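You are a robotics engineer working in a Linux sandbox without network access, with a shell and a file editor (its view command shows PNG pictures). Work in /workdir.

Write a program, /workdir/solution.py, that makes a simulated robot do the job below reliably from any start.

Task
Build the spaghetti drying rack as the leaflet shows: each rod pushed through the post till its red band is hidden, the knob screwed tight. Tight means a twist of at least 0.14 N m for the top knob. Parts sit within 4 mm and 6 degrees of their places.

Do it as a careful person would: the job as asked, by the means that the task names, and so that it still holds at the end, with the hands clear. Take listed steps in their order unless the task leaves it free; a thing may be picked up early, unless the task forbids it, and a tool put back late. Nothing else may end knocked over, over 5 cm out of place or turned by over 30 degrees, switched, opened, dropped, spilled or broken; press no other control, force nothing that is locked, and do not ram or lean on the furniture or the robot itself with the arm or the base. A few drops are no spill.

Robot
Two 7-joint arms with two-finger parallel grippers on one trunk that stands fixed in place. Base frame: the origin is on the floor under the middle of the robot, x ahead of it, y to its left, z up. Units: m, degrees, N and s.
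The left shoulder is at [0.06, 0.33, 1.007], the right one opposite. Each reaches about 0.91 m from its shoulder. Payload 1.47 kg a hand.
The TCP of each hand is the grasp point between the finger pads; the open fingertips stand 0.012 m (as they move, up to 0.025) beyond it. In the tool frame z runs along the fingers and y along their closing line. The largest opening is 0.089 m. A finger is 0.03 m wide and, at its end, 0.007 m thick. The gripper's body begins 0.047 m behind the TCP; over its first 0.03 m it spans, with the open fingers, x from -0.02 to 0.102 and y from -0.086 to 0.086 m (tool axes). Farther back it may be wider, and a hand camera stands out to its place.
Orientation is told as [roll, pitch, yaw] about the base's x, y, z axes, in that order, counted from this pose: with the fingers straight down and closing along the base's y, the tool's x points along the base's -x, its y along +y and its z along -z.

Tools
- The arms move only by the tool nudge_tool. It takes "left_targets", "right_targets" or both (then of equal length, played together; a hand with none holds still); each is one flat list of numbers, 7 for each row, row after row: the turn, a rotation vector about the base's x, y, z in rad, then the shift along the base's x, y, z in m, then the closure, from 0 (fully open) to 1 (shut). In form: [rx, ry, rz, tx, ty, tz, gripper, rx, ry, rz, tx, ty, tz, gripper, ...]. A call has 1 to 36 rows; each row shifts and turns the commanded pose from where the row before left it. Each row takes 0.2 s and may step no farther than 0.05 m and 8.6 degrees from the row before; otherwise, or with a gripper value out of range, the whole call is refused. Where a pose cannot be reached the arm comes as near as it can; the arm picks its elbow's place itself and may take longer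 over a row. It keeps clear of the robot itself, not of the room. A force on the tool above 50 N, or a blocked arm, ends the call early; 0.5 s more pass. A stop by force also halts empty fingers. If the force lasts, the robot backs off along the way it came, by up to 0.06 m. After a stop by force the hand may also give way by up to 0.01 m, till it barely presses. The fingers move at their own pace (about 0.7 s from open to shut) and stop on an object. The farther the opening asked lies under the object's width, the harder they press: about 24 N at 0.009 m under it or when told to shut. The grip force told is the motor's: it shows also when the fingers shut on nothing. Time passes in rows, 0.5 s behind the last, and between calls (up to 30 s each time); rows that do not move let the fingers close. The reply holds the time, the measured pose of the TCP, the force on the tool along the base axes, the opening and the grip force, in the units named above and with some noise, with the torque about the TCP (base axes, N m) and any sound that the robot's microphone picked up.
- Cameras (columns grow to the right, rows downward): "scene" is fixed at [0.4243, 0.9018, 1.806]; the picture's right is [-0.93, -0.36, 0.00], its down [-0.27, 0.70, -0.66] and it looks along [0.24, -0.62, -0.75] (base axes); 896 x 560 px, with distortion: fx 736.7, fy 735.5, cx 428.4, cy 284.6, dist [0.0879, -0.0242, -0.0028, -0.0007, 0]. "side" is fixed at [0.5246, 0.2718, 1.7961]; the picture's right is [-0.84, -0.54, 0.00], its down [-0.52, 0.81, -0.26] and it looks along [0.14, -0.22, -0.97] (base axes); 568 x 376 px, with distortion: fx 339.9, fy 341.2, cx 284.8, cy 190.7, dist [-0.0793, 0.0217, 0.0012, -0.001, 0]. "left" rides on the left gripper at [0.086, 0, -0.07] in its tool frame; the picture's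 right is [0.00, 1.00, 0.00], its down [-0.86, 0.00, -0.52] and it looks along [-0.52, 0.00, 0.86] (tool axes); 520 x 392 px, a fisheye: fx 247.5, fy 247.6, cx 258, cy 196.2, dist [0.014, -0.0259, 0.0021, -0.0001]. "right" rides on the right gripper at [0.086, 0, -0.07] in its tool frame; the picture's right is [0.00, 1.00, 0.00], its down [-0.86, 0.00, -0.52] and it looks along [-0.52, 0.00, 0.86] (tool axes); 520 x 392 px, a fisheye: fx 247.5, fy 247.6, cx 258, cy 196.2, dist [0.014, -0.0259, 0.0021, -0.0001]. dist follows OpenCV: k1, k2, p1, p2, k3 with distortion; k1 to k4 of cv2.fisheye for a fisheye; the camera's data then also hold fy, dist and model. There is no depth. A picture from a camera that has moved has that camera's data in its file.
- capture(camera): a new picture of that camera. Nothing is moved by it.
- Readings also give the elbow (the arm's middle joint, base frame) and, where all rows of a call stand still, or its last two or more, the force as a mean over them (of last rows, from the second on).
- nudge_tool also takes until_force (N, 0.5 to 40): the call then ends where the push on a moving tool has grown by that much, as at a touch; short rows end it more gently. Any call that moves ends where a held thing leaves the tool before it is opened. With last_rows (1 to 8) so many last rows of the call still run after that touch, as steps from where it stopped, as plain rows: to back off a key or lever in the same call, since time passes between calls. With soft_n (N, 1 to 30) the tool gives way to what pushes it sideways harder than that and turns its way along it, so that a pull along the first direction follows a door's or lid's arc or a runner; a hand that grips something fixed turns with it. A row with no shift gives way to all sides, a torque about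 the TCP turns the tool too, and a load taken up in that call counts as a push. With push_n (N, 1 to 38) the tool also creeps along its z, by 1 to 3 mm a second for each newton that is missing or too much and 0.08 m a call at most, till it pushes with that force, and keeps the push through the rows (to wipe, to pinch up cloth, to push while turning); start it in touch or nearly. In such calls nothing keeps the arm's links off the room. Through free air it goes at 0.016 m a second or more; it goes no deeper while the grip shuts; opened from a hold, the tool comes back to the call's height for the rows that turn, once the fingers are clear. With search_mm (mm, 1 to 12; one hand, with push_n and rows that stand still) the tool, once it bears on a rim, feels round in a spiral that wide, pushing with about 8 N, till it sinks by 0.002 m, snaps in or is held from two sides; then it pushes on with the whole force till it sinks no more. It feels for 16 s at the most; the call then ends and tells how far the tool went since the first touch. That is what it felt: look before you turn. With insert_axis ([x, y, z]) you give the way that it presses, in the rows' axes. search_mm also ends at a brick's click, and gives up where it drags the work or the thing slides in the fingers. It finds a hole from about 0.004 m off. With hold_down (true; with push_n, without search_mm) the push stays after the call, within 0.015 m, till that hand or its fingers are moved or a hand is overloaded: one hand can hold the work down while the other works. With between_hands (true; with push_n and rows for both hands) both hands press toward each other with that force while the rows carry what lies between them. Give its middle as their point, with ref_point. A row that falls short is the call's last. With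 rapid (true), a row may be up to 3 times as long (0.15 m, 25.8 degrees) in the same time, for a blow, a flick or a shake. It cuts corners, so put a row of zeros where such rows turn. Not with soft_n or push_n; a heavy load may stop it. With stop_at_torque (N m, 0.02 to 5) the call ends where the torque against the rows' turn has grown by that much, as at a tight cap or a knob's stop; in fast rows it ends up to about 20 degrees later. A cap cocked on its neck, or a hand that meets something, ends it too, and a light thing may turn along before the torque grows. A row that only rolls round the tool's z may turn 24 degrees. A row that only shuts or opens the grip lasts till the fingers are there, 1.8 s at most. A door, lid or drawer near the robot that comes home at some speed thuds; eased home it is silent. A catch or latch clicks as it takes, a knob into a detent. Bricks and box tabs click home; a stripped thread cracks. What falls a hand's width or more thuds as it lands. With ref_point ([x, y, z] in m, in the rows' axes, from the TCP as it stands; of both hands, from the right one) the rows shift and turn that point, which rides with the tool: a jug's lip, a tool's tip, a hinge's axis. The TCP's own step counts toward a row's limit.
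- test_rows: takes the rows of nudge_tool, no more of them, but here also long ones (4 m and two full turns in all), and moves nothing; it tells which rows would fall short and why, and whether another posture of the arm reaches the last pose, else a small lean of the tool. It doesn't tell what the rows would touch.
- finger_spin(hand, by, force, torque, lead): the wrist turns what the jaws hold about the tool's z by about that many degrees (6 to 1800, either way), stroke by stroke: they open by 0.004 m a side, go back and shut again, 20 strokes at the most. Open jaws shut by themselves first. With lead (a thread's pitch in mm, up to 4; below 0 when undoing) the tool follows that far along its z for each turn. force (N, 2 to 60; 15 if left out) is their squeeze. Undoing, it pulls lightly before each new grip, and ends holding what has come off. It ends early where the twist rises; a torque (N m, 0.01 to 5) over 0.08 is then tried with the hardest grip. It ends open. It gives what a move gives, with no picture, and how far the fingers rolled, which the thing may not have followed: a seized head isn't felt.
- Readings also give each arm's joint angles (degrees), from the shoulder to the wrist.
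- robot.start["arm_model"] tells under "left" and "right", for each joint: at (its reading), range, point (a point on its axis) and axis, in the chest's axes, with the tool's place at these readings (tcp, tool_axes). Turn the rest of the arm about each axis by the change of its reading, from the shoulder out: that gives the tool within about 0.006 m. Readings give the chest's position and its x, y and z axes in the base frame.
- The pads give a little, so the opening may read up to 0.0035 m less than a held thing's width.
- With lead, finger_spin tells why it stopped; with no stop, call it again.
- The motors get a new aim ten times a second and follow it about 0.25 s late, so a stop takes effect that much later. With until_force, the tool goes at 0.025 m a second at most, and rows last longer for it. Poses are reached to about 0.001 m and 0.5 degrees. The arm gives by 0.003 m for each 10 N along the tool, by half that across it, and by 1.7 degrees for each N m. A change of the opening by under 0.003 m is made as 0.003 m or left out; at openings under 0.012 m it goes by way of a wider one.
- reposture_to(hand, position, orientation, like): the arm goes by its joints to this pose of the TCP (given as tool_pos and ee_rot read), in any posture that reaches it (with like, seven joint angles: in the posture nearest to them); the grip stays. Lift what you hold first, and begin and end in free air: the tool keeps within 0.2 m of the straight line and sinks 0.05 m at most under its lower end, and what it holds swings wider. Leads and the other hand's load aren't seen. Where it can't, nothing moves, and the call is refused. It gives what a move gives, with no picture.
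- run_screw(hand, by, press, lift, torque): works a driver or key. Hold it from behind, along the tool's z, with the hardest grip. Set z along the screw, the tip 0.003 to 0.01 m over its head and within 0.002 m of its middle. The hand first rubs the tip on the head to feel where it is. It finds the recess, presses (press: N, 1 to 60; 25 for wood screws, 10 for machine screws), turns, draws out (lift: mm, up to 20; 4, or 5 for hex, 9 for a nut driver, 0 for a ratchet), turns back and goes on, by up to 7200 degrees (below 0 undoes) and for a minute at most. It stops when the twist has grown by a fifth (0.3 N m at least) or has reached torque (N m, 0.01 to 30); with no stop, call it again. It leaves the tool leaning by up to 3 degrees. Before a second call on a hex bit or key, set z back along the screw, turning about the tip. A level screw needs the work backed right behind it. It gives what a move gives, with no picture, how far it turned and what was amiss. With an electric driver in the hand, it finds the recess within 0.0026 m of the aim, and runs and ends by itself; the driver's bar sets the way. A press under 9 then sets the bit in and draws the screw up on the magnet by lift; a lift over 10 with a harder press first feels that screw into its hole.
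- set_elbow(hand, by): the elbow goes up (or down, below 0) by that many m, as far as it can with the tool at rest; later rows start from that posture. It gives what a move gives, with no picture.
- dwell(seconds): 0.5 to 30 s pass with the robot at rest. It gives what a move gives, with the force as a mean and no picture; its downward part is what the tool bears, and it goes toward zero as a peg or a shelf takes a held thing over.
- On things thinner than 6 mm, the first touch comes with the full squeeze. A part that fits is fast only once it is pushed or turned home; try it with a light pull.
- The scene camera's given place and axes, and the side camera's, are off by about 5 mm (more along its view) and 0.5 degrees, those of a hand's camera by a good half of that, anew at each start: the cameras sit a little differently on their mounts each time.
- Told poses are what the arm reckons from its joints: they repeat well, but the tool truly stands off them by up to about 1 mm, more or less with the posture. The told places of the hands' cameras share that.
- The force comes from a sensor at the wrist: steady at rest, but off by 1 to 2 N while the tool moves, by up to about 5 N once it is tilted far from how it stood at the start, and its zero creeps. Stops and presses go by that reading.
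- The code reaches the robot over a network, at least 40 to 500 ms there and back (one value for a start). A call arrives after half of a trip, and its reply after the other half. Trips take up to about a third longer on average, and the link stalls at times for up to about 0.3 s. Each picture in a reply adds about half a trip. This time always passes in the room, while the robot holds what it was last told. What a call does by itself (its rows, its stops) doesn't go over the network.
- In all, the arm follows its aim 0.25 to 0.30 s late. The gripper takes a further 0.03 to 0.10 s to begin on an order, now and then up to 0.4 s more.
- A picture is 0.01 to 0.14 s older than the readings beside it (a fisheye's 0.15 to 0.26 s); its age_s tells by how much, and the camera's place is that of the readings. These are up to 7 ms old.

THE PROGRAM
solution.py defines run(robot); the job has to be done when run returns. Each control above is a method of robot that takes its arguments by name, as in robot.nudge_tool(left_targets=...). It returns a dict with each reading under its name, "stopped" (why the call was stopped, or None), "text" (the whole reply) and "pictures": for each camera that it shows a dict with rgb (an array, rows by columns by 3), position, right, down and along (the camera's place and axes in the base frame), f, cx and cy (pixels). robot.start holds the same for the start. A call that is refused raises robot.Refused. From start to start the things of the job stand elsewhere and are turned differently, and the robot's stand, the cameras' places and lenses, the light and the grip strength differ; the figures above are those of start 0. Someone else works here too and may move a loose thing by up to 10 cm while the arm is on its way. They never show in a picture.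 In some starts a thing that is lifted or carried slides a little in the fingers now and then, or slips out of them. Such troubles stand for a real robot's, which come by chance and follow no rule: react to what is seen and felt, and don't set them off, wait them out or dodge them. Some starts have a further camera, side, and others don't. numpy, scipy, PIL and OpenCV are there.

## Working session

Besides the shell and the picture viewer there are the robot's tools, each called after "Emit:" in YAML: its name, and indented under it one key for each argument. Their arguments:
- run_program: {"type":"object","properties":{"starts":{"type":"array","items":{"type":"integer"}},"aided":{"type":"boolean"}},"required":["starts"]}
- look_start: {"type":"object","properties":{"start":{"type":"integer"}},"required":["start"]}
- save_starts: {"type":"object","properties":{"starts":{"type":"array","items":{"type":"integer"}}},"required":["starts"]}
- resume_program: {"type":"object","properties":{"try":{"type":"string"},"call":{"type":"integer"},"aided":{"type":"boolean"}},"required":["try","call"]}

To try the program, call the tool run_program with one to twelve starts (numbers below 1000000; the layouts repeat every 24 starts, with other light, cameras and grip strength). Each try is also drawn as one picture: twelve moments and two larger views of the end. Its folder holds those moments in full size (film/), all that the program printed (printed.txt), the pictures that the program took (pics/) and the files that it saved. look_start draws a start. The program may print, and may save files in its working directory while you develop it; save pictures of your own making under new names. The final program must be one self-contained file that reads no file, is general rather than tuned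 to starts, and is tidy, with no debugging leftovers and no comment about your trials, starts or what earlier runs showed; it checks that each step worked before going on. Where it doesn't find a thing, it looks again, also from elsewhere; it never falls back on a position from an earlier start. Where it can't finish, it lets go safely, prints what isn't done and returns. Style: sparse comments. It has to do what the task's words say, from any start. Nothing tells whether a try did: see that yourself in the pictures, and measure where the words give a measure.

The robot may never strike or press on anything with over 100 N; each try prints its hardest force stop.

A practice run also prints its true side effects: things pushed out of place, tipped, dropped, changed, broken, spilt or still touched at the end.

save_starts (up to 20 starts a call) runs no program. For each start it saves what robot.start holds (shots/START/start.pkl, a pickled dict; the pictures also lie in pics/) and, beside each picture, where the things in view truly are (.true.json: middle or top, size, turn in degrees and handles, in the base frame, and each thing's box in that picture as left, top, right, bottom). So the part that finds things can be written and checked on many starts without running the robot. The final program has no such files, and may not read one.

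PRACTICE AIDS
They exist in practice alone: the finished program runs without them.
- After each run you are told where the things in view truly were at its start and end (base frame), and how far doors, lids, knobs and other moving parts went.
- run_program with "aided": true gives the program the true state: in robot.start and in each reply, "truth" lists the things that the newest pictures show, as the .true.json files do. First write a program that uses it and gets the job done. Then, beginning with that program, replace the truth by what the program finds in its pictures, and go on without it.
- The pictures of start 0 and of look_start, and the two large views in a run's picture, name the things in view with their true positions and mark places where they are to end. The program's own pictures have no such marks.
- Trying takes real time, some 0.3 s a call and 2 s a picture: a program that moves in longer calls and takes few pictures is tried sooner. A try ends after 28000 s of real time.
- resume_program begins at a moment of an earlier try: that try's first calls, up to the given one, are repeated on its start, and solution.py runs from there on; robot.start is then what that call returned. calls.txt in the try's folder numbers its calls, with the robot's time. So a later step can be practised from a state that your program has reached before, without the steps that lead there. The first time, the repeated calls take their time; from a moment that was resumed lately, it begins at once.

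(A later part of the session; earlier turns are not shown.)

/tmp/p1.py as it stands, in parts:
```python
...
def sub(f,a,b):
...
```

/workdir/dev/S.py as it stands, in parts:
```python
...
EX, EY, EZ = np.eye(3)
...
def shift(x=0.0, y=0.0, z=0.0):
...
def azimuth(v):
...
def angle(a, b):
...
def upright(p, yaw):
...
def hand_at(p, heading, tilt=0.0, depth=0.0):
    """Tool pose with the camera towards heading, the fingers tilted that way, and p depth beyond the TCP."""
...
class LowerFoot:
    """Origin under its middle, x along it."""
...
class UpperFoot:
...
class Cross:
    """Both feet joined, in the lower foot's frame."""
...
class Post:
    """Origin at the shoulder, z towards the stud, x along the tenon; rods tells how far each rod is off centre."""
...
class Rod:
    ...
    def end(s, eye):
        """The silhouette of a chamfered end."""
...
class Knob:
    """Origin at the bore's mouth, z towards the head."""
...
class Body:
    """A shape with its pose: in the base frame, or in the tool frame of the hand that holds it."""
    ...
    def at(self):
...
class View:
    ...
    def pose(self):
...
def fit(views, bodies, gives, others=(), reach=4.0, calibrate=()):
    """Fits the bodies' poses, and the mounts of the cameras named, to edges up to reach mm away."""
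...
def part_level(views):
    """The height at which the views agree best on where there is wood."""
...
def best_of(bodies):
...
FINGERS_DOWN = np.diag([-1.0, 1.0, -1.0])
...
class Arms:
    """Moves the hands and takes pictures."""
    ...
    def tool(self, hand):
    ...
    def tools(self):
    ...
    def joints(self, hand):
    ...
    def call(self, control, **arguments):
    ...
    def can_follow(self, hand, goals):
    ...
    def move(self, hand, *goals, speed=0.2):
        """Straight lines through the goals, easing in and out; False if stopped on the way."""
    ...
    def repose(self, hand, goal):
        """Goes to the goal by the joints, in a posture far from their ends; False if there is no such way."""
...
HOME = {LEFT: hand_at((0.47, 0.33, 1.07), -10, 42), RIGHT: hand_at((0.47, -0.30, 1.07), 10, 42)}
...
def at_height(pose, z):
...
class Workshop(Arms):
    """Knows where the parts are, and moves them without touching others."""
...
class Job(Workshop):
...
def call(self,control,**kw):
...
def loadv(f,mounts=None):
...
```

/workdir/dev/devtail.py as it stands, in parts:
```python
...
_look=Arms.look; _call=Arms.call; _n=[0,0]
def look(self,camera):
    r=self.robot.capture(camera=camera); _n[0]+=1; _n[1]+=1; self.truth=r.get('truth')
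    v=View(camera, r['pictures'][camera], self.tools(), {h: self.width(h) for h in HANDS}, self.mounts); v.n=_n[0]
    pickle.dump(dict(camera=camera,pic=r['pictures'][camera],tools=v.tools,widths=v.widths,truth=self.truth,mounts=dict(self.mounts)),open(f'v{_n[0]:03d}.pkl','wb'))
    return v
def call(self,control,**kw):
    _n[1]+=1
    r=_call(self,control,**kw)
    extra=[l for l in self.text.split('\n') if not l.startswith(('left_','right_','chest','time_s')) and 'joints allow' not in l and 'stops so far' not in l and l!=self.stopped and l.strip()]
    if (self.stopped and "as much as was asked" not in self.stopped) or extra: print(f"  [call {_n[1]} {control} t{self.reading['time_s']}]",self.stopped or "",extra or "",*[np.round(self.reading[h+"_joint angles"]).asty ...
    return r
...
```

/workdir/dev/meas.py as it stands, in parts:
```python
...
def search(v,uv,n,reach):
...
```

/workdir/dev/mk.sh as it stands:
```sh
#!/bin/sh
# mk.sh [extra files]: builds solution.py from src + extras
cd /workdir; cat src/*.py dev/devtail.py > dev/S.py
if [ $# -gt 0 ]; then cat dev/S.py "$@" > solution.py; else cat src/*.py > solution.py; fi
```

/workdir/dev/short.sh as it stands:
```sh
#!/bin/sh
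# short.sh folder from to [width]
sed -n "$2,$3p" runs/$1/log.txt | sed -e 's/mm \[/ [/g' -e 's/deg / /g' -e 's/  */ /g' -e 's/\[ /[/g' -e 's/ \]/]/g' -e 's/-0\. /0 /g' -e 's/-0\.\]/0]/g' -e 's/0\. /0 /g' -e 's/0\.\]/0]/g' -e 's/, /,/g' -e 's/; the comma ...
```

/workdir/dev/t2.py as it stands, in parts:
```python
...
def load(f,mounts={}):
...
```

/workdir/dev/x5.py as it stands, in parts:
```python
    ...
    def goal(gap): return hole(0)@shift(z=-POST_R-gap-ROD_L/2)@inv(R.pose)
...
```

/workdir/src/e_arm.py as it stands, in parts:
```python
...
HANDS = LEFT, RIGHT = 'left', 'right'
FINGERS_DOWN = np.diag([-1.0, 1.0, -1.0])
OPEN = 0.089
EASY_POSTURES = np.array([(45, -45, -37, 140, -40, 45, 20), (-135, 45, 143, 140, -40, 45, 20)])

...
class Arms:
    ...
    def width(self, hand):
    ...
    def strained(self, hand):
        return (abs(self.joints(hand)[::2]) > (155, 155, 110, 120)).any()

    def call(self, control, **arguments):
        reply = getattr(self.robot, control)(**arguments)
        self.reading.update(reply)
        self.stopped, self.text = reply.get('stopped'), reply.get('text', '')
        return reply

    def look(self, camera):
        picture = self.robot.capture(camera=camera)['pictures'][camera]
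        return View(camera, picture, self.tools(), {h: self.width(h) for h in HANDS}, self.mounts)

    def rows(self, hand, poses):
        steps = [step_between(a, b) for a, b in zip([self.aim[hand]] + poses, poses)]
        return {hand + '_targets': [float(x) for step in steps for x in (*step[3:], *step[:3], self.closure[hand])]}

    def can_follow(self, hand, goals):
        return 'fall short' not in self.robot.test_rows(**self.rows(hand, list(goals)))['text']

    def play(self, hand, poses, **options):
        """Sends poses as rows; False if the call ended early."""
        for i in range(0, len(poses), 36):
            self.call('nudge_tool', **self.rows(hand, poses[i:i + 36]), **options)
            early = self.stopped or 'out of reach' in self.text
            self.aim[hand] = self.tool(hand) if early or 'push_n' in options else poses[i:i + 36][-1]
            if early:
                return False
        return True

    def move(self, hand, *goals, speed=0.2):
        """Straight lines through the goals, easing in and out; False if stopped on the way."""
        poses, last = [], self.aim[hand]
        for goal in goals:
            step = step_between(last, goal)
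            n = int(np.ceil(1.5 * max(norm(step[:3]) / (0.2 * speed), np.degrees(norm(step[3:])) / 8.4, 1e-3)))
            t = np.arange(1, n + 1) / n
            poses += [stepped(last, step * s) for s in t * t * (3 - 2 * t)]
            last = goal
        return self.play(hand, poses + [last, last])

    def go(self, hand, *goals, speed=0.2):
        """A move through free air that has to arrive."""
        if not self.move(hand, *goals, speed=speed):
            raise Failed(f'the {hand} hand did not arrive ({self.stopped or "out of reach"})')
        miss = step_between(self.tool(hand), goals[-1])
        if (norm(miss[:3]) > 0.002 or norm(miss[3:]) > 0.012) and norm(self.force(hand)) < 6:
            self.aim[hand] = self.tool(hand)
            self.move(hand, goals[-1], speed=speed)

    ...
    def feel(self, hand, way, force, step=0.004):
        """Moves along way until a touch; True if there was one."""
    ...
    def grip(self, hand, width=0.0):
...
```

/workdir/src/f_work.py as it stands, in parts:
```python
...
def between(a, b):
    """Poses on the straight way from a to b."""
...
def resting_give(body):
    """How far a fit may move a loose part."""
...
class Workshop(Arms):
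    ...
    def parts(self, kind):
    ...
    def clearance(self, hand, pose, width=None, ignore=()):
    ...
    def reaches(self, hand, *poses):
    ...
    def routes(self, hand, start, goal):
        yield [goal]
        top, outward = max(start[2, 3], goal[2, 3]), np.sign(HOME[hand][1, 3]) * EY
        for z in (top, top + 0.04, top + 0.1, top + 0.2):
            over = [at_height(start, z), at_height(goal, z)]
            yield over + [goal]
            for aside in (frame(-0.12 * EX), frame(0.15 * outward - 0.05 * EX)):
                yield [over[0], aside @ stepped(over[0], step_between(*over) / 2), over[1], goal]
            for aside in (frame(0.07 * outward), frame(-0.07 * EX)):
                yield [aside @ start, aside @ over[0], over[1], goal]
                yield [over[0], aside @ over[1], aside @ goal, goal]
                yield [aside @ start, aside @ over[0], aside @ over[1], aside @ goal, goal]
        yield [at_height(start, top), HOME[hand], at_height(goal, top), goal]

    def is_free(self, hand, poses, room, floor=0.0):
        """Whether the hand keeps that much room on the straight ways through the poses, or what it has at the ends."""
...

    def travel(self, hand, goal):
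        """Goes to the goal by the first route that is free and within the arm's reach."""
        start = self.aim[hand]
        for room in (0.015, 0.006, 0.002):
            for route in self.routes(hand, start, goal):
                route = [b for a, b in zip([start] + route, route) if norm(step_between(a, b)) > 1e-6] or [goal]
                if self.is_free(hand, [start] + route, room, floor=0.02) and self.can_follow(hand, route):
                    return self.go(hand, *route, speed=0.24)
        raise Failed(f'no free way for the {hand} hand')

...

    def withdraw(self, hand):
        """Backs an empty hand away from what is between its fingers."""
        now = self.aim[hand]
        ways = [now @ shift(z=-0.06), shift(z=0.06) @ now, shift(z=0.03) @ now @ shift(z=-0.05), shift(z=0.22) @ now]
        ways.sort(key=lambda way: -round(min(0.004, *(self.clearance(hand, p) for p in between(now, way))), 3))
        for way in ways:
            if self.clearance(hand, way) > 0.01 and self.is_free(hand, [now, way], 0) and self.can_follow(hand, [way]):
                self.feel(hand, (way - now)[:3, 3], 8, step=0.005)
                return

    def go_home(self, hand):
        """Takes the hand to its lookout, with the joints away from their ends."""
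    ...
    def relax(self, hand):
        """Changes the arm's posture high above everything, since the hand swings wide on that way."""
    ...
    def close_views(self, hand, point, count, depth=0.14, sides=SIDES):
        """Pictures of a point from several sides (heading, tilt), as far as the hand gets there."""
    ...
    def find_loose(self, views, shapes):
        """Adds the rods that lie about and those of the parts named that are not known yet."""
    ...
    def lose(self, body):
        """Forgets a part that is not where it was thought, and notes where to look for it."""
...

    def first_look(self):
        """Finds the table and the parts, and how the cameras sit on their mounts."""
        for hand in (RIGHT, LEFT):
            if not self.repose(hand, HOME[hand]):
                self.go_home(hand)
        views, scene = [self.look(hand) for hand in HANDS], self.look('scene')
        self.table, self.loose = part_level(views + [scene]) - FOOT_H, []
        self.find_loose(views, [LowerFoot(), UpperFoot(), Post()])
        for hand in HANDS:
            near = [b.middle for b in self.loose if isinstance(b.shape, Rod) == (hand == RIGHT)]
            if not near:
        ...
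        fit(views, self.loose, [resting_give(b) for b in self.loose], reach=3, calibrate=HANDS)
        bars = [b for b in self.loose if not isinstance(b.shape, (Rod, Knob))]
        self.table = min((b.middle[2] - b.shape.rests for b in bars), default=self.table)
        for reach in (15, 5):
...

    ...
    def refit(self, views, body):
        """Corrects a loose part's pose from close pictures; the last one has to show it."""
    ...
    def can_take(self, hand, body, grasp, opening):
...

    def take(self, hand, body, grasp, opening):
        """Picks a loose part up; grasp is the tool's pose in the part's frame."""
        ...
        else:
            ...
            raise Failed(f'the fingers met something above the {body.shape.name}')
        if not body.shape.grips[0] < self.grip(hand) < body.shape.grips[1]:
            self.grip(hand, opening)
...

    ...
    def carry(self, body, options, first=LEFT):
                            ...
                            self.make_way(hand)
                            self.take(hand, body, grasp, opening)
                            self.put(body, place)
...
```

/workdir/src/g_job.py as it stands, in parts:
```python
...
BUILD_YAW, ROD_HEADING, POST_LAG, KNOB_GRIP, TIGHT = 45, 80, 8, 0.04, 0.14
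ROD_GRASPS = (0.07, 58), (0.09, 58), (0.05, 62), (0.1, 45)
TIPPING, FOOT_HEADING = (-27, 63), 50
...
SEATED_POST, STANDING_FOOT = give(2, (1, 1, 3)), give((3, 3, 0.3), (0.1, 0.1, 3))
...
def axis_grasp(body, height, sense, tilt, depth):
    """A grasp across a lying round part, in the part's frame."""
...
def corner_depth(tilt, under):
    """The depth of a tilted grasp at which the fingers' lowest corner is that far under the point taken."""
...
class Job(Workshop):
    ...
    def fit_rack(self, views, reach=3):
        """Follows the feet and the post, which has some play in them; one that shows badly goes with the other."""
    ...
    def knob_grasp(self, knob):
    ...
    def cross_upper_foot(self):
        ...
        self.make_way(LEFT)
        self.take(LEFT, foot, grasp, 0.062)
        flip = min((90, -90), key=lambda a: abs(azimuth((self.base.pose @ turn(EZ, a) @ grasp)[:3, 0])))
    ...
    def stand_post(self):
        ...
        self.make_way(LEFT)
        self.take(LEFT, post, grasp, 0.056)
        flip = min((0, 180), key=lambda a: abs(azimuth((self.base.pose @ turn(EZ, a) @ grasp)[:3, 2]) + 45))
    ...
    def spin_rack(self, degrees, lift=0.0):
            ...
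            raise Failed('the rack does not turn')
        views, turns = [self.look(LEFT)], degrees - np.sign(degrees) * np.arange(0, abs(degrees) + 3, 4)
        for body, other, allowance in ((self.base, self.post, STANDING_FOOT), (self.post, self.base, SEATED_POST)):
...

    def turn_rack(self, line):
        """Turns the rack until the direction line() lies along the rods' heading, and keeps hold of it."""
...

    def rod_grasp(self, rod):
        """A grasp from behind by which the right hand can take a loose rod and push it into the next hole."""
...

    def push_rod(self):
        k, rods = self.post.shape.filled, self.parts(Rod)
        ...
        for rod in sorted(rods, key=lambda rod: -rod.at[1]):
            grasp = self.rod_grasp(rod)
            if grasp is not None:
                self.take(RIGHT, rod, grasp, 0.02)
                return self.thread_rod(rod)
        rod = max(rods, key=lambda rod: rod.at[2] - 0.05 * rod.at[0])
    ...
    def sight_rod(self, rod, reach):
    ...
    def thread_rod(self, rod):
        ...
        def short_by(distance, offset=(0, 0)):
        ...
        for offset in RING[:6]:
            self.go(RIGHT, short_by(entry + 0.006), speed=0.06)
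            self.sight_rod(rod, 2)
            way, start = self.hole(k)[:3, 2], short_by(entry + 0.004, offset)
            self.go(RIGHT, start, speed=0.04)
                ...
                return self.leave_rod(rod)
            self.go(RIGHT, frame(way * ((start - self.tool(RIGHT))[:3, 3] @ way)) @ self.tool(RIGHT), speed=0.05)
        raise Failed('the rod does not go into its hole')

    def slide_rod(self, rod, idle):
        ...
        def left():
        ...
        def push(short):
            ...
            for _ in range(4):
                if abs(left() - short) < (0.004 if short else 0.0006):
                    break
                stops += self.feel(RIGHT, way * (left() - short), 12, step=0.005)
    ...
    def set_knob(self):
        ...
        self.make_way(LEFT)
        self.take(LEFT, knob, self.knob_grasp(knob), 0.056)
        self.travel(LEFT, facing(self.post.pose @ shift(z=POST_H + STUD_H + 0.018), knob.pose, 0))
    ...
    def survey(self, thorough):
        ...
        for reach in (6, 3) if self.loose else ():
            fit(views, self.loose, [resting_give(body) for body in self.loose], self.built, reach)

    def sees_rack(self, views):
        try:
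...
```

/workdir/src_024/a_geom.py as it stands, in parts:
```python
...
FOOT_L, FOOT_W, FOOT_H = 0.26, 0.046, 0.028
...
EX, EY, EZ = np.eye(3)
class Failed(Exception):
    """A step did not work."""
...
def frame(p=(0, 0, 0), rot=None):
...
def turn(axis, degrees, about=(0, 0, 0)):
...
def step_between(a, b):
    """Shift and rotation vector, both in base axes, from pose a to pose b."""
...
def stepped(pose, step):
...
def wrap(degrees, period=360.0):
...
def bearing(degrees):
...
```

```bash
cd /workdir; sh dev/short.sh 027_start114 84 96 170; sed -n 212,226p runs/027_start114/calls.txt; cd dev; cat > y3.py <<'E'
from S import *
import sys,glob,re
d='../runs/027_start114'
L=open(d+'/log.txt').read().split('\n')
for i,l in enumerate(L):
    if 'hold rod' in l and 'refit' in L[i-2]+L[i-3]+L[i-1]:
        n=int(re.search(r'v(\d+)',l).group(1)); a=loadv(f'{d}/v{n:03d}.pkl').tools['right']; b=loadv(f'{d}/v{n+1:03d}.pkl').tools['right']
        f=lambda T:(np.round(T[:3,3],3),round(azimuth(T[:3,0])),round(angle(T[:3,2],-EZ)))
        print(n,*f(a),'->',*f(b),'reach' in L[i+1])
E
python3 y3.py; python3 - <<'E'
import pickle,numpy as np
S=pickle.load(open('/workdir/runs/027_start114/'+sorted(__import__('os').listdir('/workdir/runs/027_start114'))[4],'rb')) if 0 else None
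E
ls ../runs/027_start114/s*.pkl | tr '\n' ' '; grep -n "def hand_at" -A8 ../src/a_geom.py
```

```text
 repose right True [-166,7,168,75,-175,-70,171] [-128,45,153,116,-32,64,18]
STEP rod 2 452.4 call 205
 v66 rack 0.90 [-0.1 0 0] [0 0 0] err [1,1,0]; 0.80 [0 0.2 0] [0 0 0] err [1,2,-2]; tilt 0.7
 spin -19 lift 0.005 -> -15; hand 60
 v67 rack 0.95 [-0.3 -0.1 0] [0 0 -0.1] err [0,1,0]; 0.78 [-0.4 -0.7 -0.3] [-0.2 -0.5 0.9] err [1,1,-1]; tilt 0.2
 v68 refit rod 0.97 [0.6 -0.6 -1.2] [0 -0.2 0] err [0,0,0]
 v69 refit rod 0.97 [-0.1 -0.1 0] [0 -0.1 0] err [0,0,0]
 feel right 30 went 28.2 True F[1.6 0.1 1.1]
 v70 hold rod 0.97 moved [-0.1 -0.7 -0.2] [-0.4 -0.7 0.3] err [0,1,0] w0.0115
 [call 223 nudge_tool t482.4] ['right hand out of reach,approached as far as the arm can: row 11 (row 11: joint 5,7 at its end (1 is at the shoulder); short by 0.004 m an
Trouble with rod 2: the right hand did not arrive (out of reach).
 feel right 86 went 39.5 True F[0.1 0.2 1.2]
 feel right 60 went 61.0 False F[0.2 -0.3 0.4]
212 387.4 s nudge_tool
213 387.7 s capture
214 389.2 s nudge_tool
215 391.1 s nudge_tool
216 395.4 s nudge_tool
217 395.6 s capture
218 396.3 s test_rows
219 399.8 s nudge_tool
220 401.3 s nudge_tool
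221 401.5 s capture
222 403.2 s nudge_tool
223 403.5 s capture
224 405.0 s nudge_tool
225 407.6 s nudge_tool
226 408.8 s nudge_tool
60 [ 0.602 -0.128  0.826] 4 58 -> [ 0.554 -0.157  0.885] 80 59 False
61 [ 0.554 -0.157  0.885] 80 59 -> [ 0.56  -0.134  0.885] 81 58 False
70 [ 0.603 -0.156  0.826] 3 58 -> [ 0.469 -0.3    1.07 ] 10 42 True
82 [ 0.601 -0.156  0.826] 3 58 -> [ 0.47 -0.3   1.07] 10 42 True
108 [ 0.602 -0.155  0.824] 3 58 -> [ 0.542 -0.152  0.907] 78 59 False
109 [ 0.542 -0.152  0.907] 78 59 -> [ 0.549 -0.129  0.907] 79 59 False
120 [ 0.603 -0.183  0.825] 3 58 -> [ 0.47 -0.3   1.07] 10 42 True
130 [ 0.604 -0.184  0.824] 3 58 -> [ 0.54  -0.152  0.926] 77 58 False
131 [ 0.54  -0.152  0.926] 77 58 -> [ 0.546 -0.128  0.926] 77 59 False
140 [ 0.604 -0.213  0.824] 3 58 -> [ 0.573 -0.157  0.946] 84 59 False
141 [ 0.573 -0.157  0.946] 84 59 -> [ 0.576 -0.132  0.948] 85 59 False
151 [ 0.606 -0.243  0.824] 3 58 -> [ 0.543 -0.151  0.966] 78 59 False
152 [ 0.543 -0.151  0.966] 78 59 -> [ 0.546 -0.128  0.967] 78 59 False
161 [ 0.607 -0.27   0.826] 3 58 -> [ 0.556 -0.155  0.992] 80 58 False
162 [ 0.556 -0.155  0.992] 80 58 -> [ 0.557 -0.13   0.992] 81 58 False
171 [ 0.61  -0.299  0.826] 3 58 -> [ 0.566 -0.157  1.01 ] 83 58 False
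172 [ 0.566 -0.157  1.01 ] 83 58 -> [ 0.568 -0.132  1.011] 83 58 False
182 [ 0.61  -0.329  0.824] 3 58 -> [ 0.559 -0.153  1.03 ] 81 59 False
183 [ 0.559 -0.153  1.03 ] 81 59 -> [ 0.552 -0.127  1.031] 80 58 False
195 [ 0.609 -0.328  0.827] 3 58 -> [ 0.543 -0.131  1.034] 76 58 False
196 [ 0.543 -0.131  1.034] 76 58 -> [ 0.551 -0.109  1.034] 76 58 False
206 [ 0.612 -0.354  0.824] 3 58 -> [ 0.563 -0.132  1.052] 79 58 False
207 [ 0.563 -0.132  1.052] 79 58 -> [ 0.569 -0.107  1.053] 79 58 False
../runs/027_start114/s1060.pkl ../runs/027_start114/s1132.pkl ../runs/027_start114/s1193.pkl ../runs/027_start114/s1264.pkl ../runs/027_start114/s1364.pkl ../runs/027_start114/s1424.pkl ../runs/027_start114/s1493.pkl ../runs/027_start114/s1523.pkl ../runs/027_start114/s1573.pkl ../runs/027_start114/s164.pkl ../runs/027_start114/s1759.pkl ../runs/027_start114/s1799.pkl ../runs/027_start114/s260.pkl ../runs/027_start114/s293.pkl ../runs/027_start114/s350.pkl ../runs/027_start114/s452.pkl ../runs/027_start114/s530.pkl ../runs/027_start114/s54.pkl ../runs/027_start114/s646.pkl ../runs/027_start114/s745.pkl ../runs/027_start114/s823.pkl ../runs/027_start114/s916.pkl ../runs/027_start114/s992.pkl 94:def hand_at(p, heading, tilt=0.0, depth=0.0):
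95-    """Tool pose with the camera towards heading, the fingers tilted that way, and p depth beyond the TCP."""
96-    return upright(p, heading) @ turn(EY, -tilt) @ turn(EX, 180) @ shift(z=-depth)
97-
98-
99-def tip_reach(width):
100-    """How far the fingertips stand beyond the TCP."""
101-    return np.sqrt(0.055 ** 2 - (width / 2 - 0.009) ** 2) - 0.030
102-
```

```bash
cd /workdir; cat > dev/x20.py <<'E'

def _run(robot):
    A=Workshop(robot); h=RIGHT
    A.repose(LEFT,HOME[LEFT])
    J=lambda: np.round(A.joints(h)).astype(int).tolist()
    for y,z in ((-0.13,.885),(-0.156,.907),(-0.184,.93),(-0.30,1.01)):
        pick=hand_at((0.603,y,0.826),3,58); goal=hand_at((0.55,-0.155,z),79,58)
        for name,route in (('direct',[goal]),
              ('t40',[shift(z=.07)@hand_at(pick[:3,3],20,40),shift(z=.05)@hand_at(goal[:3,3],60,40),goal]),
              ('mid35',[hand_at((pick[:3,3]+goal[:3,3])/2+.09*EZ,25,35),goal]),
              ('up',[hand_at((0.53,y-.03,z+.12),10,45),goal])):
            Arms.call(A,'reposture_to',hand=h,position=HOME[h][:3,3].tolist(),orientation=Rotation.from_matrix(HOME[h][:3,:3]@FINGERS_DOWN).as_euler('xyz',degrees=True).tolist(),like=[-135,45,143,140,-40,45,20]); A.aim[h]=HOME[h]
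            A.move(h,shift(z=.035)@pick,speed=.24); a=J(); A.move(h,shift(z=-.02)@pick); b=J(); A.move(h,pick)
            out=[]
            ok=A.can_follow(h,route); t=A.reading['time_s']
            for g in route:
                r=A.move(h,g,speed=.24); out.append(J())
                if not r: break
            print(y,name,a if name=='direct' else '',b if name=='direct' else '',ok,r,out,round(A.reading['time_s']-t,1))
            A.aim[h]=A.tool(h); A.move(h,at_height(A.aim[h],1.15))
    print('end'); 
E
sh dev/mk.sh dev/x20.py
```

```text
(no output)
```

Emit:
run_program:
  starts: [114]

```text
start 114: the program ran to its end; ended at 287 s after 127 calls; force stops 0; side effects: none; picture: runs/028_start114/film.png
truly, at the start (base frame, m): lower foot middle [0.719, 0.084, 0.754], turned -106.0 degrees; upper foot middle [0.732, 0.325, 0.762], turned 0.0 degrees; rack post middle [0.701, 0.421, 0.766], turned -90.0 degrees; drying rod middle [0.7, -0.123, 0.766], turned 3.0 degrees; drying rod middle [0.702, -0.152, 0.766], turned 3.0 degrees; drying rod middle [0.704, -0.181, 0.766], turned 3.0 degrees; drying rod middle [0.705, -0.21, 0.766], turned 3.0 degrees; drying rod middle [0.707, -0.24, 0.766], turned 3.0 degrees; drying rod middle [0.709, -0.268, 0.766], turned 3.0 degrees; drying rod middle [0.711, -0.297, 0.766], turned 3.0 degrees; drying rod middle [0.712, -0.327, 0.766], turned 3.0 degrees; drying rod middle [0.714, -0.355, 0.766], turned 3.0 degrees; top knob middle [0.821, 0.224, 0.757], turned 150.0 degrees; tumbler middle [0.416, -0.764, 0.674], turned 180.0 degrees
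truly, at the end (base frame, m): lower foot middle [0.719, 0.084, 0.754], turned -106.0 degrees; upper foot middle [0.732, 0.325, 0.762], turned 0.0 degrees; rack post middle [0.701, 0.421, 0.766], turned -90.0 degrees; drying rod middle [0.7, -0.123, 0.766], turned 3.0 degrees; drying rod middle [0.702, -0.152, 0.766], turned 3.0 degrees; drying rod middle [0.704, -0.181, 0.766], turned 3.0 degrees; drying rod middle [0.705, -0.21, 0.766], turned 3.0 degrees; drying rod middle [0.707, -0.24, 0.766], turned 3.0 degrees; drying rod middle [0.709, -0.268, 0.766], turned 3.0 degrees; drying rod middle [0.711, -0.297, 0.766], turned 3.0 degrees; drying rod middle [0.712, -0.327, 0.766], turned 3.0 degrees; drying rod middle [0.714, -0.355, 0.766], turned 3.0 degrees; top knob middle [0.821, 0.224, 0.757], turned 150.0 degrees; post board middle [0.7, 0.37, 0.751], turned -90.0 degrees; rod board middle [0.707, -0.24, 0.753], turned -87.0 degrees
end
```

```bash
cd /workdir; grep -v "^  \[call" runs/028_start114/log.txt | cut -c1-260
```

```text
  repose left True [61, -28, -23, 120, -10, 86, -138] [38, -51, -37, 151, -42, 35, 19]
-0.13 direct [-126, -20, 148, 124, -143, 19, 165] [-129, -28, 152, 123, -149, 24, 175] False False [[-153, -17, 174, 128, -176, 22, 176]] 2.0
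-0.13 t40   True True [[-153, -20, 169, 105, -161, -16, 161], [-165, -21, 161, 108, -119, -49, 77], [-169, -43, 156, 103, -97, -75, 39]] 7.2
-0.13 mid35   True True [[-139, -17, 148, 103, -148, -31, 145], [-163, -46, 148, 103, -93, -80, 39]] 6.0
-0.13 up   True True [[-112, 23, 132, 142, -73, 22, 68], [-76, 90, 84, 129, -55, 37, -47]] 6.7
-0.156 direct [-130, -18, 150, 126, -148, 19, 167] [-135, -26, 156, 126, -153, 26, 175] False False [[-156, -17, 175, 129, -171, 23, 175]] 1.8
-0.156 t40   True True [[-164, -19, 176, 107, -159, -15, 154], [-165, -20, 162, 105, -122, -50, 82], [-168, -41, 155, 103, -98, -76, 41]] 7.3
-0.156 mid35   True True [[-150, -15, 161, 102, -156, -32, 151], [-165, -42, 151, 103, -96, -78, 42]] 5.9
-0.156 up   True True [[-121, 26, 138, 143, -64, 22, 57], [-76, 87, 87, 129, -51, 37, -47]] 6.7
-0.184 direct [-131, -17, 148, 128, -156, 19, 173] [-143, -23, 161, 128, -158, 27, 175] False False [[-159, -15, 175, 130, -175, 23, 176]] 1.8
-0.184 t40   False False [[-160, -16, 175, 115, -176, -3, 176]] 1.7
-0.184 mid35   True True [[-158, -14, 168, 101, -160, -33, 153], [-170, -38, 158, 102, -101, -74, 46]] 5.9
-0.184 up   True True [[-125, 31, 139, 143, -57, 24, 47], [-76, 84, 89, 129, -47, 37, -47]] 7.0
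-0.3 direct [-73, 36, 73, 136, -155, 30, 125] [-67, 46, 65, 135, -162, 37, 124] True True [[-44, 43, 58, 90, -153, -53, 86]] 4.2
-0.3 t40   True True [[-26, 18, 16, 116, -127, -19, 102], [-12, 16, 17, 88, -146, -56, 110], [-28, 32, 29, 93, -129, -61, 70]] 7.3
-0.3 mid35   True True [[-88, 45, 106, 130, -60, 39, 25], [-75, 86, 101, 125, -48, 47, -39]] 6.7
-0.3 up   True True [[-160, 10, 156, 103, -170, -42, 160], [-157, -35, 140, 96, -99, -84, 56]] 7.4
end
real 263
```

```bash
cd /workdir; sh dev/short.sh 027_start99 1 34 230; python3 - <<'E'
import json,glob,pickle
E
```

```text
STEP finding the parts 0.0 call 0
 repose right True [77,-21,-61,122,-19,69,-154] [39,-49,-33,151,-41,34,22]
 repose left True [105,-29,-76,115,-29,74,-139] [38,-51,-37,151,-42,35,18]
 [call 9 nudge_tool t25.1] ['left hand out of reach,approached as far as the arm can: row 1 (row 1: the arm is stretched; short by 0.004 m and 0.0 degrees)'] [-167,-71,118,31,-110,-87,111]
 knob_at 0.78 mid [0.524 0.34 0.764] axis [0.09 -0.06 0.99]
 knob_at 0.50 mid [0.713 -0.294 0.766] axis [-0.37 -0.92 0.09]
 knob_at 0.43 mid [0.742 -0.149 0.76] axis [-0.17 -0.92 -0.36]
STEP the lower foot 59.3 call 20
 site [0.596 0.108 0.7384] room 0.165
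Trouble with the lower foot: no free way for the left hand.
 v12 survey [('low',0.89,[0,-1,-2]),('upp',0.92,[0,1,-2]),('pos',0.85,[-1,0,-1]),('kno',0.85,[1,0,-1])] rods 9
STEP the lower foot 123.4 call 28
Trouble with the lower foot: no free way for the left hand.
 [call 40 nudge_tool t169.7] ['left hand out of reach,approached as far as the arm can: row 1 (row 1: joint 1,6 at its end (1 is at the shoulder); short by 0.005 m and 1.0 degrees)'] [-176,-70,111,29,-102,-94,104]
 v19 survey [('low',0.88,[0,0,-2]),('upp',0.91,[0,1,-2]),('pos',0.84,[-1,0,-1]),('kno',0.79,[0,0,-2])] rods 9
STEP the lower foot 184.0 call 47
Trouble with the lower foot: no free way for the left hand.
 [call 59 nudge_tool t236.0] ['left hand out of reach,approached as far as the arm can: row 1 (row 1: joint 1,6 at its end (1 is at the shoulder); short by 0.003 m and 1.0 degrees)'] [-176,-70,110,29,-102,-94,104]
 v26 survey [('low',0.91,[0,0,-1]),('upp',0.91,[0,1,-2]),('pos',0.85,[-1,1,-1]),('kno',0.77,[0,0,-2])] rods 9
STEP the lower foot 249.8 call 66
Trouble with the lower foot: no free way for the left hand.
 v33 survey [('low',0.9,[0,0,-1]),('upp',0.92,[0,1,-2]),('pos',0.85,[-1,1,-1]),('kno',0.76,[0,1,-2])] rods 9
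STEP the lower foot 316.4 call 86
Trouble with the lower foot: no free way for the left hand.
 [call 98 nudge_tool t366.7] ['left hand out of reach,approached as far as the arm can: row 1 (row 1: joint 1,6 at its end (1 is at the shoulder); short by 0.003 m and 1.0 degrees)'] [-174,-70,110,31,-103,-94,103]
 v40 survey [('low',0.89,[0,0,-1]),('upp',0.91,[0,1,-2]),('pos',0.85,[-1,0,-1]),('kno',0.79,[0,1,-2])] rods 9
STEP the lower foot 380.4 call 105
Trouble with the lower foot: no free way for the left hand.
 [call 117 nudge_tool t431.3] ['left hand out of reach,approached as far as the arm can: row 1 (row 1: joint 1,6 at its end (1 is at the shoulder); short by 0.003 m and 1.0 degrees)'] [-176,-70,110,28,-102,-94,105]
 v47 survey [('low',0.88,[0,0,-1]),('upp',0.9,[0,1,-2]),('pos',0.84,[-1,0,-1]),('kno',0.79,[0,1,-2])] rods 9
STEP the lower foot 444.9 call 124
Trouble with the lower foot: no free way for the left hand.
 v54 survey [('low',0.89,[0,0,-1]),('upp',0.92,[0,1,-2]),('pos',0.86,[-2,0,-1]),('kno',0.79,[0,1,-2])] rods 9
STEP the lower foot 511.9 call 144
```

```bash
cd /workdir; cp -r src src_027; head -20 src/a_geom.py; cat > /tmp/e1.py <<'E'
exec(open('/tmp/p1.py').read())
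A,F,G='src/e_arm.py','src/f_work.py','src/g_job.py'
sub(A,"""        return (abs(self.joints(hand)[::2]) > (155, 155, 110, 120)).any()
""","""        joints = self.joints(hand)
        return (abs(joints[::2]) > (155, 155, 110, 120)).any() or joints[5] < 10
""")
between(A,"    def look(self, camera):","    def rows(",'''    def look(self, camera):
        """A picture taken with both hands at rest, since it is older than the readings."""
        for _ in range(4):
            before = self.tools()
            time.sleep(0.3)
            picture = self.call('capture', camera=camera)['pictures'][camera]
            drift = abs(np.array([step_between(before[h], self.tool(h)) for h in HANDS]))
            if drift[:, :3].max() < 0.0008 and drift[:, 3:].max() < 0.004:
                break
        return View(camera, picture, self.tools(), {h: self.width(h) for h in HANDS}, self.mounts)

''')
between(A,"    def can_follow(","    def play(",'''    def path(self, hand, goals, speed):
        """Straight lines through the goals, easing in and out, as poses for rows."""
        poses, last = [], self.aim[hand]
        for goal in goals:
            step = step_between(last, goal)
            n = int(np.ceil(1.5 * max(norm(step[:3]) / (0.2 * speed), np.degrees(norm(step[3:])) / 8.4, 1e-3)))
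            t = np.arange(1, n + 1) / n
            poses += [stepped(last, step * s) for s in t * t * (3 - 2 * t)]
            last = goal
        return poses

    def can_follow(self, hand, goals):
        poses = self.path(hand, goals, SPEED)
        return 'fall short' not in self.robot.test_rows(**self.rows(hand, poses if len(poses) <= 36 else goals))['text']

''')
between(A,"    def move(self, hand","    def go(",'''    def move(self, hand, *goals, speed=SPEED):
        """False if the hand was stopped on the way."""
        return self.play(hand, self.path(hand, goals, speed) + [goals[-1]] * 2)

''')
sub(A,"    def go(self, hand, *goals, speed=0.2):","    def go(self, hand, *goals, speed=SPEED):")
sub(A,"OPEN = 0.089\n","OPEN, SPEED = 0.089, 0.24\n")
sub(F,"""            yield over + [goal]
""","""            yield over + [goal]
            yield [shift(z=0.05) @ stepped(over[0], step_between(*over) / 3) @ turn(EY, -23), goal]
""")
between(F,"    def travel(","    def withdraw(",'''    def find_route(self, hand, goal):
        """The first route that is free and within the arm's reach."""
        start = self.aim[hand]
        routes = [[b for a, b in zip([start] + route, route) if norm(step_between(a, b)) > 1e-6] or [goal]
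                  for route in self.routes(hand, start, goal)]
        for room in (0.015, 0.006, 0.002):
            for i, route in enumerate(routes):
                if route and self.is_free(hand, [start] + route, room, floor=0.02):
                    if self.can_follow(hand, route):
                        return route
                    routes[i] = None
        raise Failed(f'no free way for the {hand} hand')

    def travel(self, hand, goal):
        """Goes to the goal, and by another route from where a joint comes to its end."""
        for retries in (2, 1, 0):
            route = self.find_route(hand, goal)
            try:
                return self.go(hand, *route)
            except Failed:
                if self.stopped or not retries:
                    raise

    def approach(self, hand, goal):
        """Takes an empty hand to the goal, by way of its lookout if the arm's posture calls for that."""
        if self.strained(hand):
            self.go_home(hand)
        try:
            self.travel(hand, goal)
        except Failed:
            self.go_home(hand)
            self.relax(hand)
            self.travel(hand, goal)

''')
between(F,"    def first_look(","        bars = [b for b",'''    def calibrate(self):
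        """Finds the parts, and from them how the hands' cameras sit on their mounts; gives the pictures."""
        self.mounts.update({camera: np.zeros(6) for camera in self.mounts})
        for hand in (RIGHT, LEFT):
            if not self.repose(hand, HOME[hand]):
                self.go_home(hand)
        views, scene = [self.look(hand) for hand in HANDS], self.look('scene')
        self.table, self.loose = part_level(views + [scene]) - FOOT_H, []
        self.find_loose(views, [LowerFoot(), UpperFoot(), Post()])
        for hand in HANDS:
            near = [b.middle for b in self.loose if isinstance(b.shape, Rod) == (hand == RIGHT)]
            if not near:
                raise Failed('the parts are not in sight')
            views += self.close_views(hand, np.minimum(np.mean(near, 0), (0.68, 1, 1)), 3)
            self.go_home(hand)
        for reach in (10, 4):
            fit(views, self.loose, [3 * resting_give(b) for b in self.loose], reach=reach, calibrate=HANDS)
        self.loose = []
        self.find_loose(views, [LowerFoot(), UpperFoot(), Post(), Knob()])
        if not self.loose:
            raise Failed('the parts are not in sight')
        fit(views, self.loose, [resting_give(b) for b in self.loose], reach=3, calibrate=HANDS)
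        self.loose = [body for body in self.loose if body.score > 0.42]
        return views, scene

    def first_look(self):
        """Finds the parts, the table's height and where it is bare."""
        for least in (0.78, 0.72, 0.0):
            views, scene = self.calibrate()
            bars = self.parts((LowerFoot, UpperFoot, Post))
            if sum(body.score for body in bars) >= 3 * least:
                break
''')
sub(F,"        bars = [b for b in self.loose if not isinstance(b.shape, (Rod, Knob))]\n","")
between(F,"    def take(","        if not body.shape.grips[0]",'''    def reach_down(self, hand, body, grasp, opening):
        """Lowers the open fingers round a loose part; False if they meet something on the way."""
        self.approach(hand, shift(z=0.075) @ body.pose @ grasp)
        self.grip(hand, opening)
        views = [self.look(hand)]
        self.refit(views, body)
        self.go(hand, shift(z=0.035) @ body.pose @ grasp)
        self.refit(views + [self.look(hand)], body)
        goal = body.pose @ grasp
        self.go(hand, shift(z=0.03) @ goal, speed=0.05)
        for _ in range(2):
            self.feel(hand, (0, 0, (goal - self.aim[hand])[2, 3]), 4)
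            if self.tool(hand)[2, 3] < goal[2, 3] + 0.004:
                return True
        self.go(hand, shift(z=0.06) @ goal, speed=0.1)
        return False

    def take(self, hand, body, grasps, opening):
        """Picks a loose part up by the first of the grasps (tool poses in its frame) that the fingers get to."""
        if not any(self.reach_down(hand, body, grasp, opening) for grasp in grasps):
            self.lose(body)
            raise Failed(f'the fingers met something above the {body.shape.name}')
''')
sub(F,"self.take(hand, body, grasp, opening)","self.take(hand, body, [grasp], opening)")
sub(G,"self.take(LEFT, foot, grasp, 0.062)","self.take(LEFT, foot, [grasp], 0.062)")
sub(G,"self.take(LEFT, post, grasp, 0.056)","self.take(LEFT, post, [grasp], 0.056)")
sub(G,"self.take(LEFT, knob, self.knob_grasp(knob), 0.056)","self.take(LEFT, knob, [self.knob_grasp(knob)], 0.056)")
sub(G,"ROD_GRASPS = (0.07, 58), (0.09, 58), (0.05, 62), (0.1, 45)","ROD_GRASPS = (0.07, 58), (0.056, 60), (0.045, 62), (0.09, 58), (0.1, 45)")
between(G,"    def rod_grasp(","    def push_rod(",'''    def rod_grasps(self, rod):
        """Grasps from behind by which the right hand can take a loose rod and push it into the next hole."""
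        if rod.axis @ bearing(20) < 0:
            rod.pose = rod.pose @ turn(EY, 180)
        hole, under = self.hole(self.post.shape.filled), np.clip(rod.at[2] - self.table - 0.0025, 0.003, 0.008)
        for offset, tilt in ROD_GRASPS:
            grasp = axis_grasp(rod, -offset, 1, tilt, corner_depth(tilt, under))
            if (self.can_take(RIGHT, rod, grasp, 0.02) and self.reaches(RIGHT, hole @ grasp)
                    and self.clearance(RIGHT, hole @ grasp, 0.02) > 0.002):
                yield grasp

    def rod_grasp(self, rod):
        return next(self.rod_grasps(rod), None)

''')
sub(G,"""            grasp = self.rod_grasp(rod)
            if grasp is not None:
                self.take(RIGHT, rod, grasp, 0.02)
""","""            if self.rod_grasp(rod) is not None:
                self.take(RIGHT, rod, self.rod_grasps(rod), 0.02)
""")
between(G,"        views, turns = [self.look(LEFT)], degrees","    def turn_rack(",'''        views, tries = [self.look(LEFT)], []
        for a in degrees - np.sign(degrees) * np.arange(-2, abs(degrees) + 3, 3):
            tries.append([Body(self.base.shape, turn(EZ, a, self.base.at) @ self.base.pose),
                          Body(self.post.shape, turn(EZ, a, top) @ self.post.pose)])
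            fit(views, tries[-1], [STANDING_FOOT, SEATED_POST], reach=4)
        base, post = max(tries, key=lambda pair: pair[0].score + pair[1].score)
        posts = [Body(post.shape, post.pose @ turn(EZ, play)) for play in (0, -4, 4)]
        for post in posts:
            fit(views, [post], [SEATED_POST], [base], reach=4)
        self.base.pose, self.post.pose = base.pose, best_of(posts).pose
        self.fit_rack(views)
        return wrap(azimuth(self.base.axis) - yaw)

''')
sub(G,"""                if abs(left() - short) < (0.004 if short else 0.0006):
""","""                if abs(left() - short) < (0.004 if short else 0.0006) or short and stops == 2:
""")
sub(G,"""            self.go(RIGHT, short_by(entry + 0.006), speed=0.06)
            self.sight_rod(rod, 2)
""","""            self.go(RIGHT, short_by(entry + 0.006), speed=0.06)
            self.sight_rod(rod, 2)
""")
sub(G,"""            self.go(RIGHT, frame(way * ((start - self.tool(RIGHT))[:3, 3] @ way)) @ self.tool(RIGHT), speed=0.05)
""","""            self.go(RIGHT, frame(way * ((start - self.tool(RIGHT))[:3, 3] @ way)) @ self.tool(RIGHT), speed=0.05)
            self.fit_rack([self.look(hand) for hand in HANDS], reach=5)
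""")
sub(G,"""            fit(views, self.loose, [resting_give(body) for body in self.loose], self.built, reach)
""","""            fit(views, self.loose, [resting_give(body) for body in self.loose], self.built, reach)
        self.loose = [body for body in self.loose if body.score > 0.42]
""")
T='dev/devtail.py'
between(T,"def look(self,camera):","def call(self",'''def look(self,camera):
    n=_n[1]; v=_look(self,camera); _n[0]+=1; self.truth=self.reading.get('truth'); v.n=_n[0]
    if _n[1]>n+1: print(f'  v{v.n} took {_n[1]-n} pictures')
    pickle.dump(dict(camera=camera,pic=self.reading['pictures'][camera],tools=v.tools,widths=v.widths,truth=self.truth,mounts=dict(self.mounts)),open(f'v{_n[0]:03d}.pkl','wb'))
    return v
''')
sub(T,"    if (self.stopped and \"as much","    if control=='capture': return r\n    if (self.stopped and \"as much")
E
python3 /tmp/e1.py
```

```text
"""Builds the spaghetti drying rack in the leaflet's order: feet, post, rods from the bottom up, knob."""
from itertools import islice

import cv2
import numpy as np
from numpy.linalg import inv, norm
from scipy.spatial.transform import Rotation

FOOT_L, FOOT_W, FOOT_H = 0.26, 0.046, 0.028
NOTCH_W, MORTISE_L, MORTISE_W = 0.047, 0.023, 0.015
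POST_R, POST_H, STUD_H = 0.018, 0.285, 0.012
TENON_L, TENON_W, TENON_H = 0.022, 0.014, 0.0265
HOLE_R, HOLE_0, HOLE_PITCH, HOLE_YAW, HOLE_TURN, RODS = 0.007, 0.098, 0.021, -80, 20, 9
ROD_R, ROD_L, BAND_L = 0.006, 0.26, 0.03
KNOB_R, NECK_R, BORE_R, KNOB_H = 0.0168, 0.013, 0.003, 0.037
KNOB_PROFILE = [(NECK_R, 0.0), (NECK_R, 0.015), (KNOB_R, 0.0185), (KNOB_R, 0.032), (0.012, KNOB_H)]
EX, EY, EZ = np.eye(3)


class Failed(Exception):
```

```bash
cd /workdir; sed -i 's/^from itertools import islice/import time\nfrom itertools import islice/' src/a_geom.py; sh dev/mk.sh dev/empty.py; cd dev; cat > y4.py <<'E'
from S import *
import glob,re,sys
def T(v,n):
    t=[t for t in v.truth if t['name']==n and 'centre' in t]
    return t[0] if t else None
class J(Job):
    def __init__(s): s.loose=[]; s.aim={LEFT:np.eye(4)}
    def play(s,*a): return True
    def look(s,c): return s.v
for d in sorted(glob.glob('../runs/027_*'))[int(sys.argv[1])::2]:
    L=open(d+'/log.txt').read().split('\n'); out=[]
    for i,l in enumerate(L):
        m=re.match(r'STEP rod (\d)',l)
        if m: k=int(m.group(1))
        m=re.match(r'  spin (-?\d+)',l)
        if m and k>=5 and ' rack ' in L[i-1]:
            n=int(re.search(r'v(\d+)',L[i-1]).group(1)); a=loadv(f'{d}/v{n-1:03d}.pkl'); v=loadv(f'{d}/v{n:03d}.pkl')
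            f,p,f2,p2=T(a,'lower foot'),T(a,'rack post'),T(v,'lower foot'),T(v,'rack post')
            if not(f and p and f2 and p2): continue
            j=J(); j.v=v; j.base=Body(Cross(),upright(np.array(f['centre'])-.014*EZ,f['yaw'])); j.post=Body(Post([0]*(k-1),True),upright(np.array([*p['centre'][:2],j.base.at[2]+FOOT_H]),p['yaw'])); j.built=[j.base,j.post]
            j.truth=v.truth
            import S; S._fr_=None
            Job.fit_rack=S._fr
            S._sp(j,float(m.group(1)))
            out.append(f"{k}:{wrap(azimuth(j.base.axis)-f2['yaw']):+.0f}/{wrap(azimuth(j.post.pose[:3,0])-p2['yaw']):+.0f}({j.base.score:.2f})")
    print(d[-3:],*out)
E
(python3 y4.py 0 > /tmp/o0 2>&1 & python3 y4.py 1 > /tmp/o1 2>&1; wait); cat /tmp/o0 /tmp/o1
```

```text
103 5:+0/-0(0.95) 6:+0/+0(0.94) 7:+0/-0(0.96) 8:+0/+0(0.94) 9:-1/+0(0.91) 9:-0/+0(0.95)
105 5:+0/+0(0.97) 5:-0/+0(0.98) 6:-0/+0(0.95) 6:-0/+1(0.97) 7:+0/+0(0.88) 7:-0/+0(0.97) 8:-1/+0(0.90) 9:-1/+0(0.93) 9:+0/-1(0.94)
113 5:-0/+1(0.94) 5:+0/+1(0.96) 6:+0/+0(0.91) 6:-0/+1(0.95) 7:+0/+0(0.90) 7:+0/+0(0.88) 8:+0/-0(0.80) 8:-1/-0(0.88) 9:-0/+0(0.84) 9:-0/+0(0.91)
116 5:-0/+0(0.97) 6:+0/+1(0.96) 7:-0/+0(0.99) 8:-0/+0(0.98) 9:-0/+0(0.98)
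119 5:+0/+1(0.96) 6:-0/+0(0.96) 6:-0/+0(0.97) 7:-0/+1(0.97) 7:-1/+0(0.94) 8:-0/-1(0.90) 8:-0/-1(0.84) 9:-0/-0(0.95)
t98
104 5:+1/+0(0.96) 6:-0/+1(0.95) 7:+1/+1(0.97) 8:-0/+0(0.90) 8:-0/+0(0.91) 9:-0/-1(0.92)
110 5:+0/+0(0.89) 5:+0/+1(0.92) 6:+0/+1(0.92) 6:+0/+1(0.92) 7:-1/+1(0.90) 7:-0/+1(0.86) 8:+1/+0(0.90) 9:+1/-0(0.71) 9:+1/-1(0.83) 9:+1/-0(0.87)
114 5:+0/+1(0.92) 5:+0/+0(0.94) 6:-0/+1(0.95) 6:-0/+0(0.92) 7:+0/+1(0.94) 8:-0/+0(0.80) 8:+0/-1(0.98) 9:-0/+0(0.94) 9:+0/-0(0.94)
117 5:-0/+1(0.95) 6:+1/-0(0.96) 7:-0/+1(0.90) 8:-0/-0(0.94) 9:+0/+0(0.92) 9:-0/-0(0.95)
t96 5:-0/+1(0.97) 6:+0/+0(0.95) 6:-0/+1(0.97) 7:-0/+1(0.94) 7:-0/+1(0.96) 8:-0/-0(0.91) 8:+0/-0(0.87) 9:+1/-1(0.98) 9:-0/-1(0.97)
t99
```

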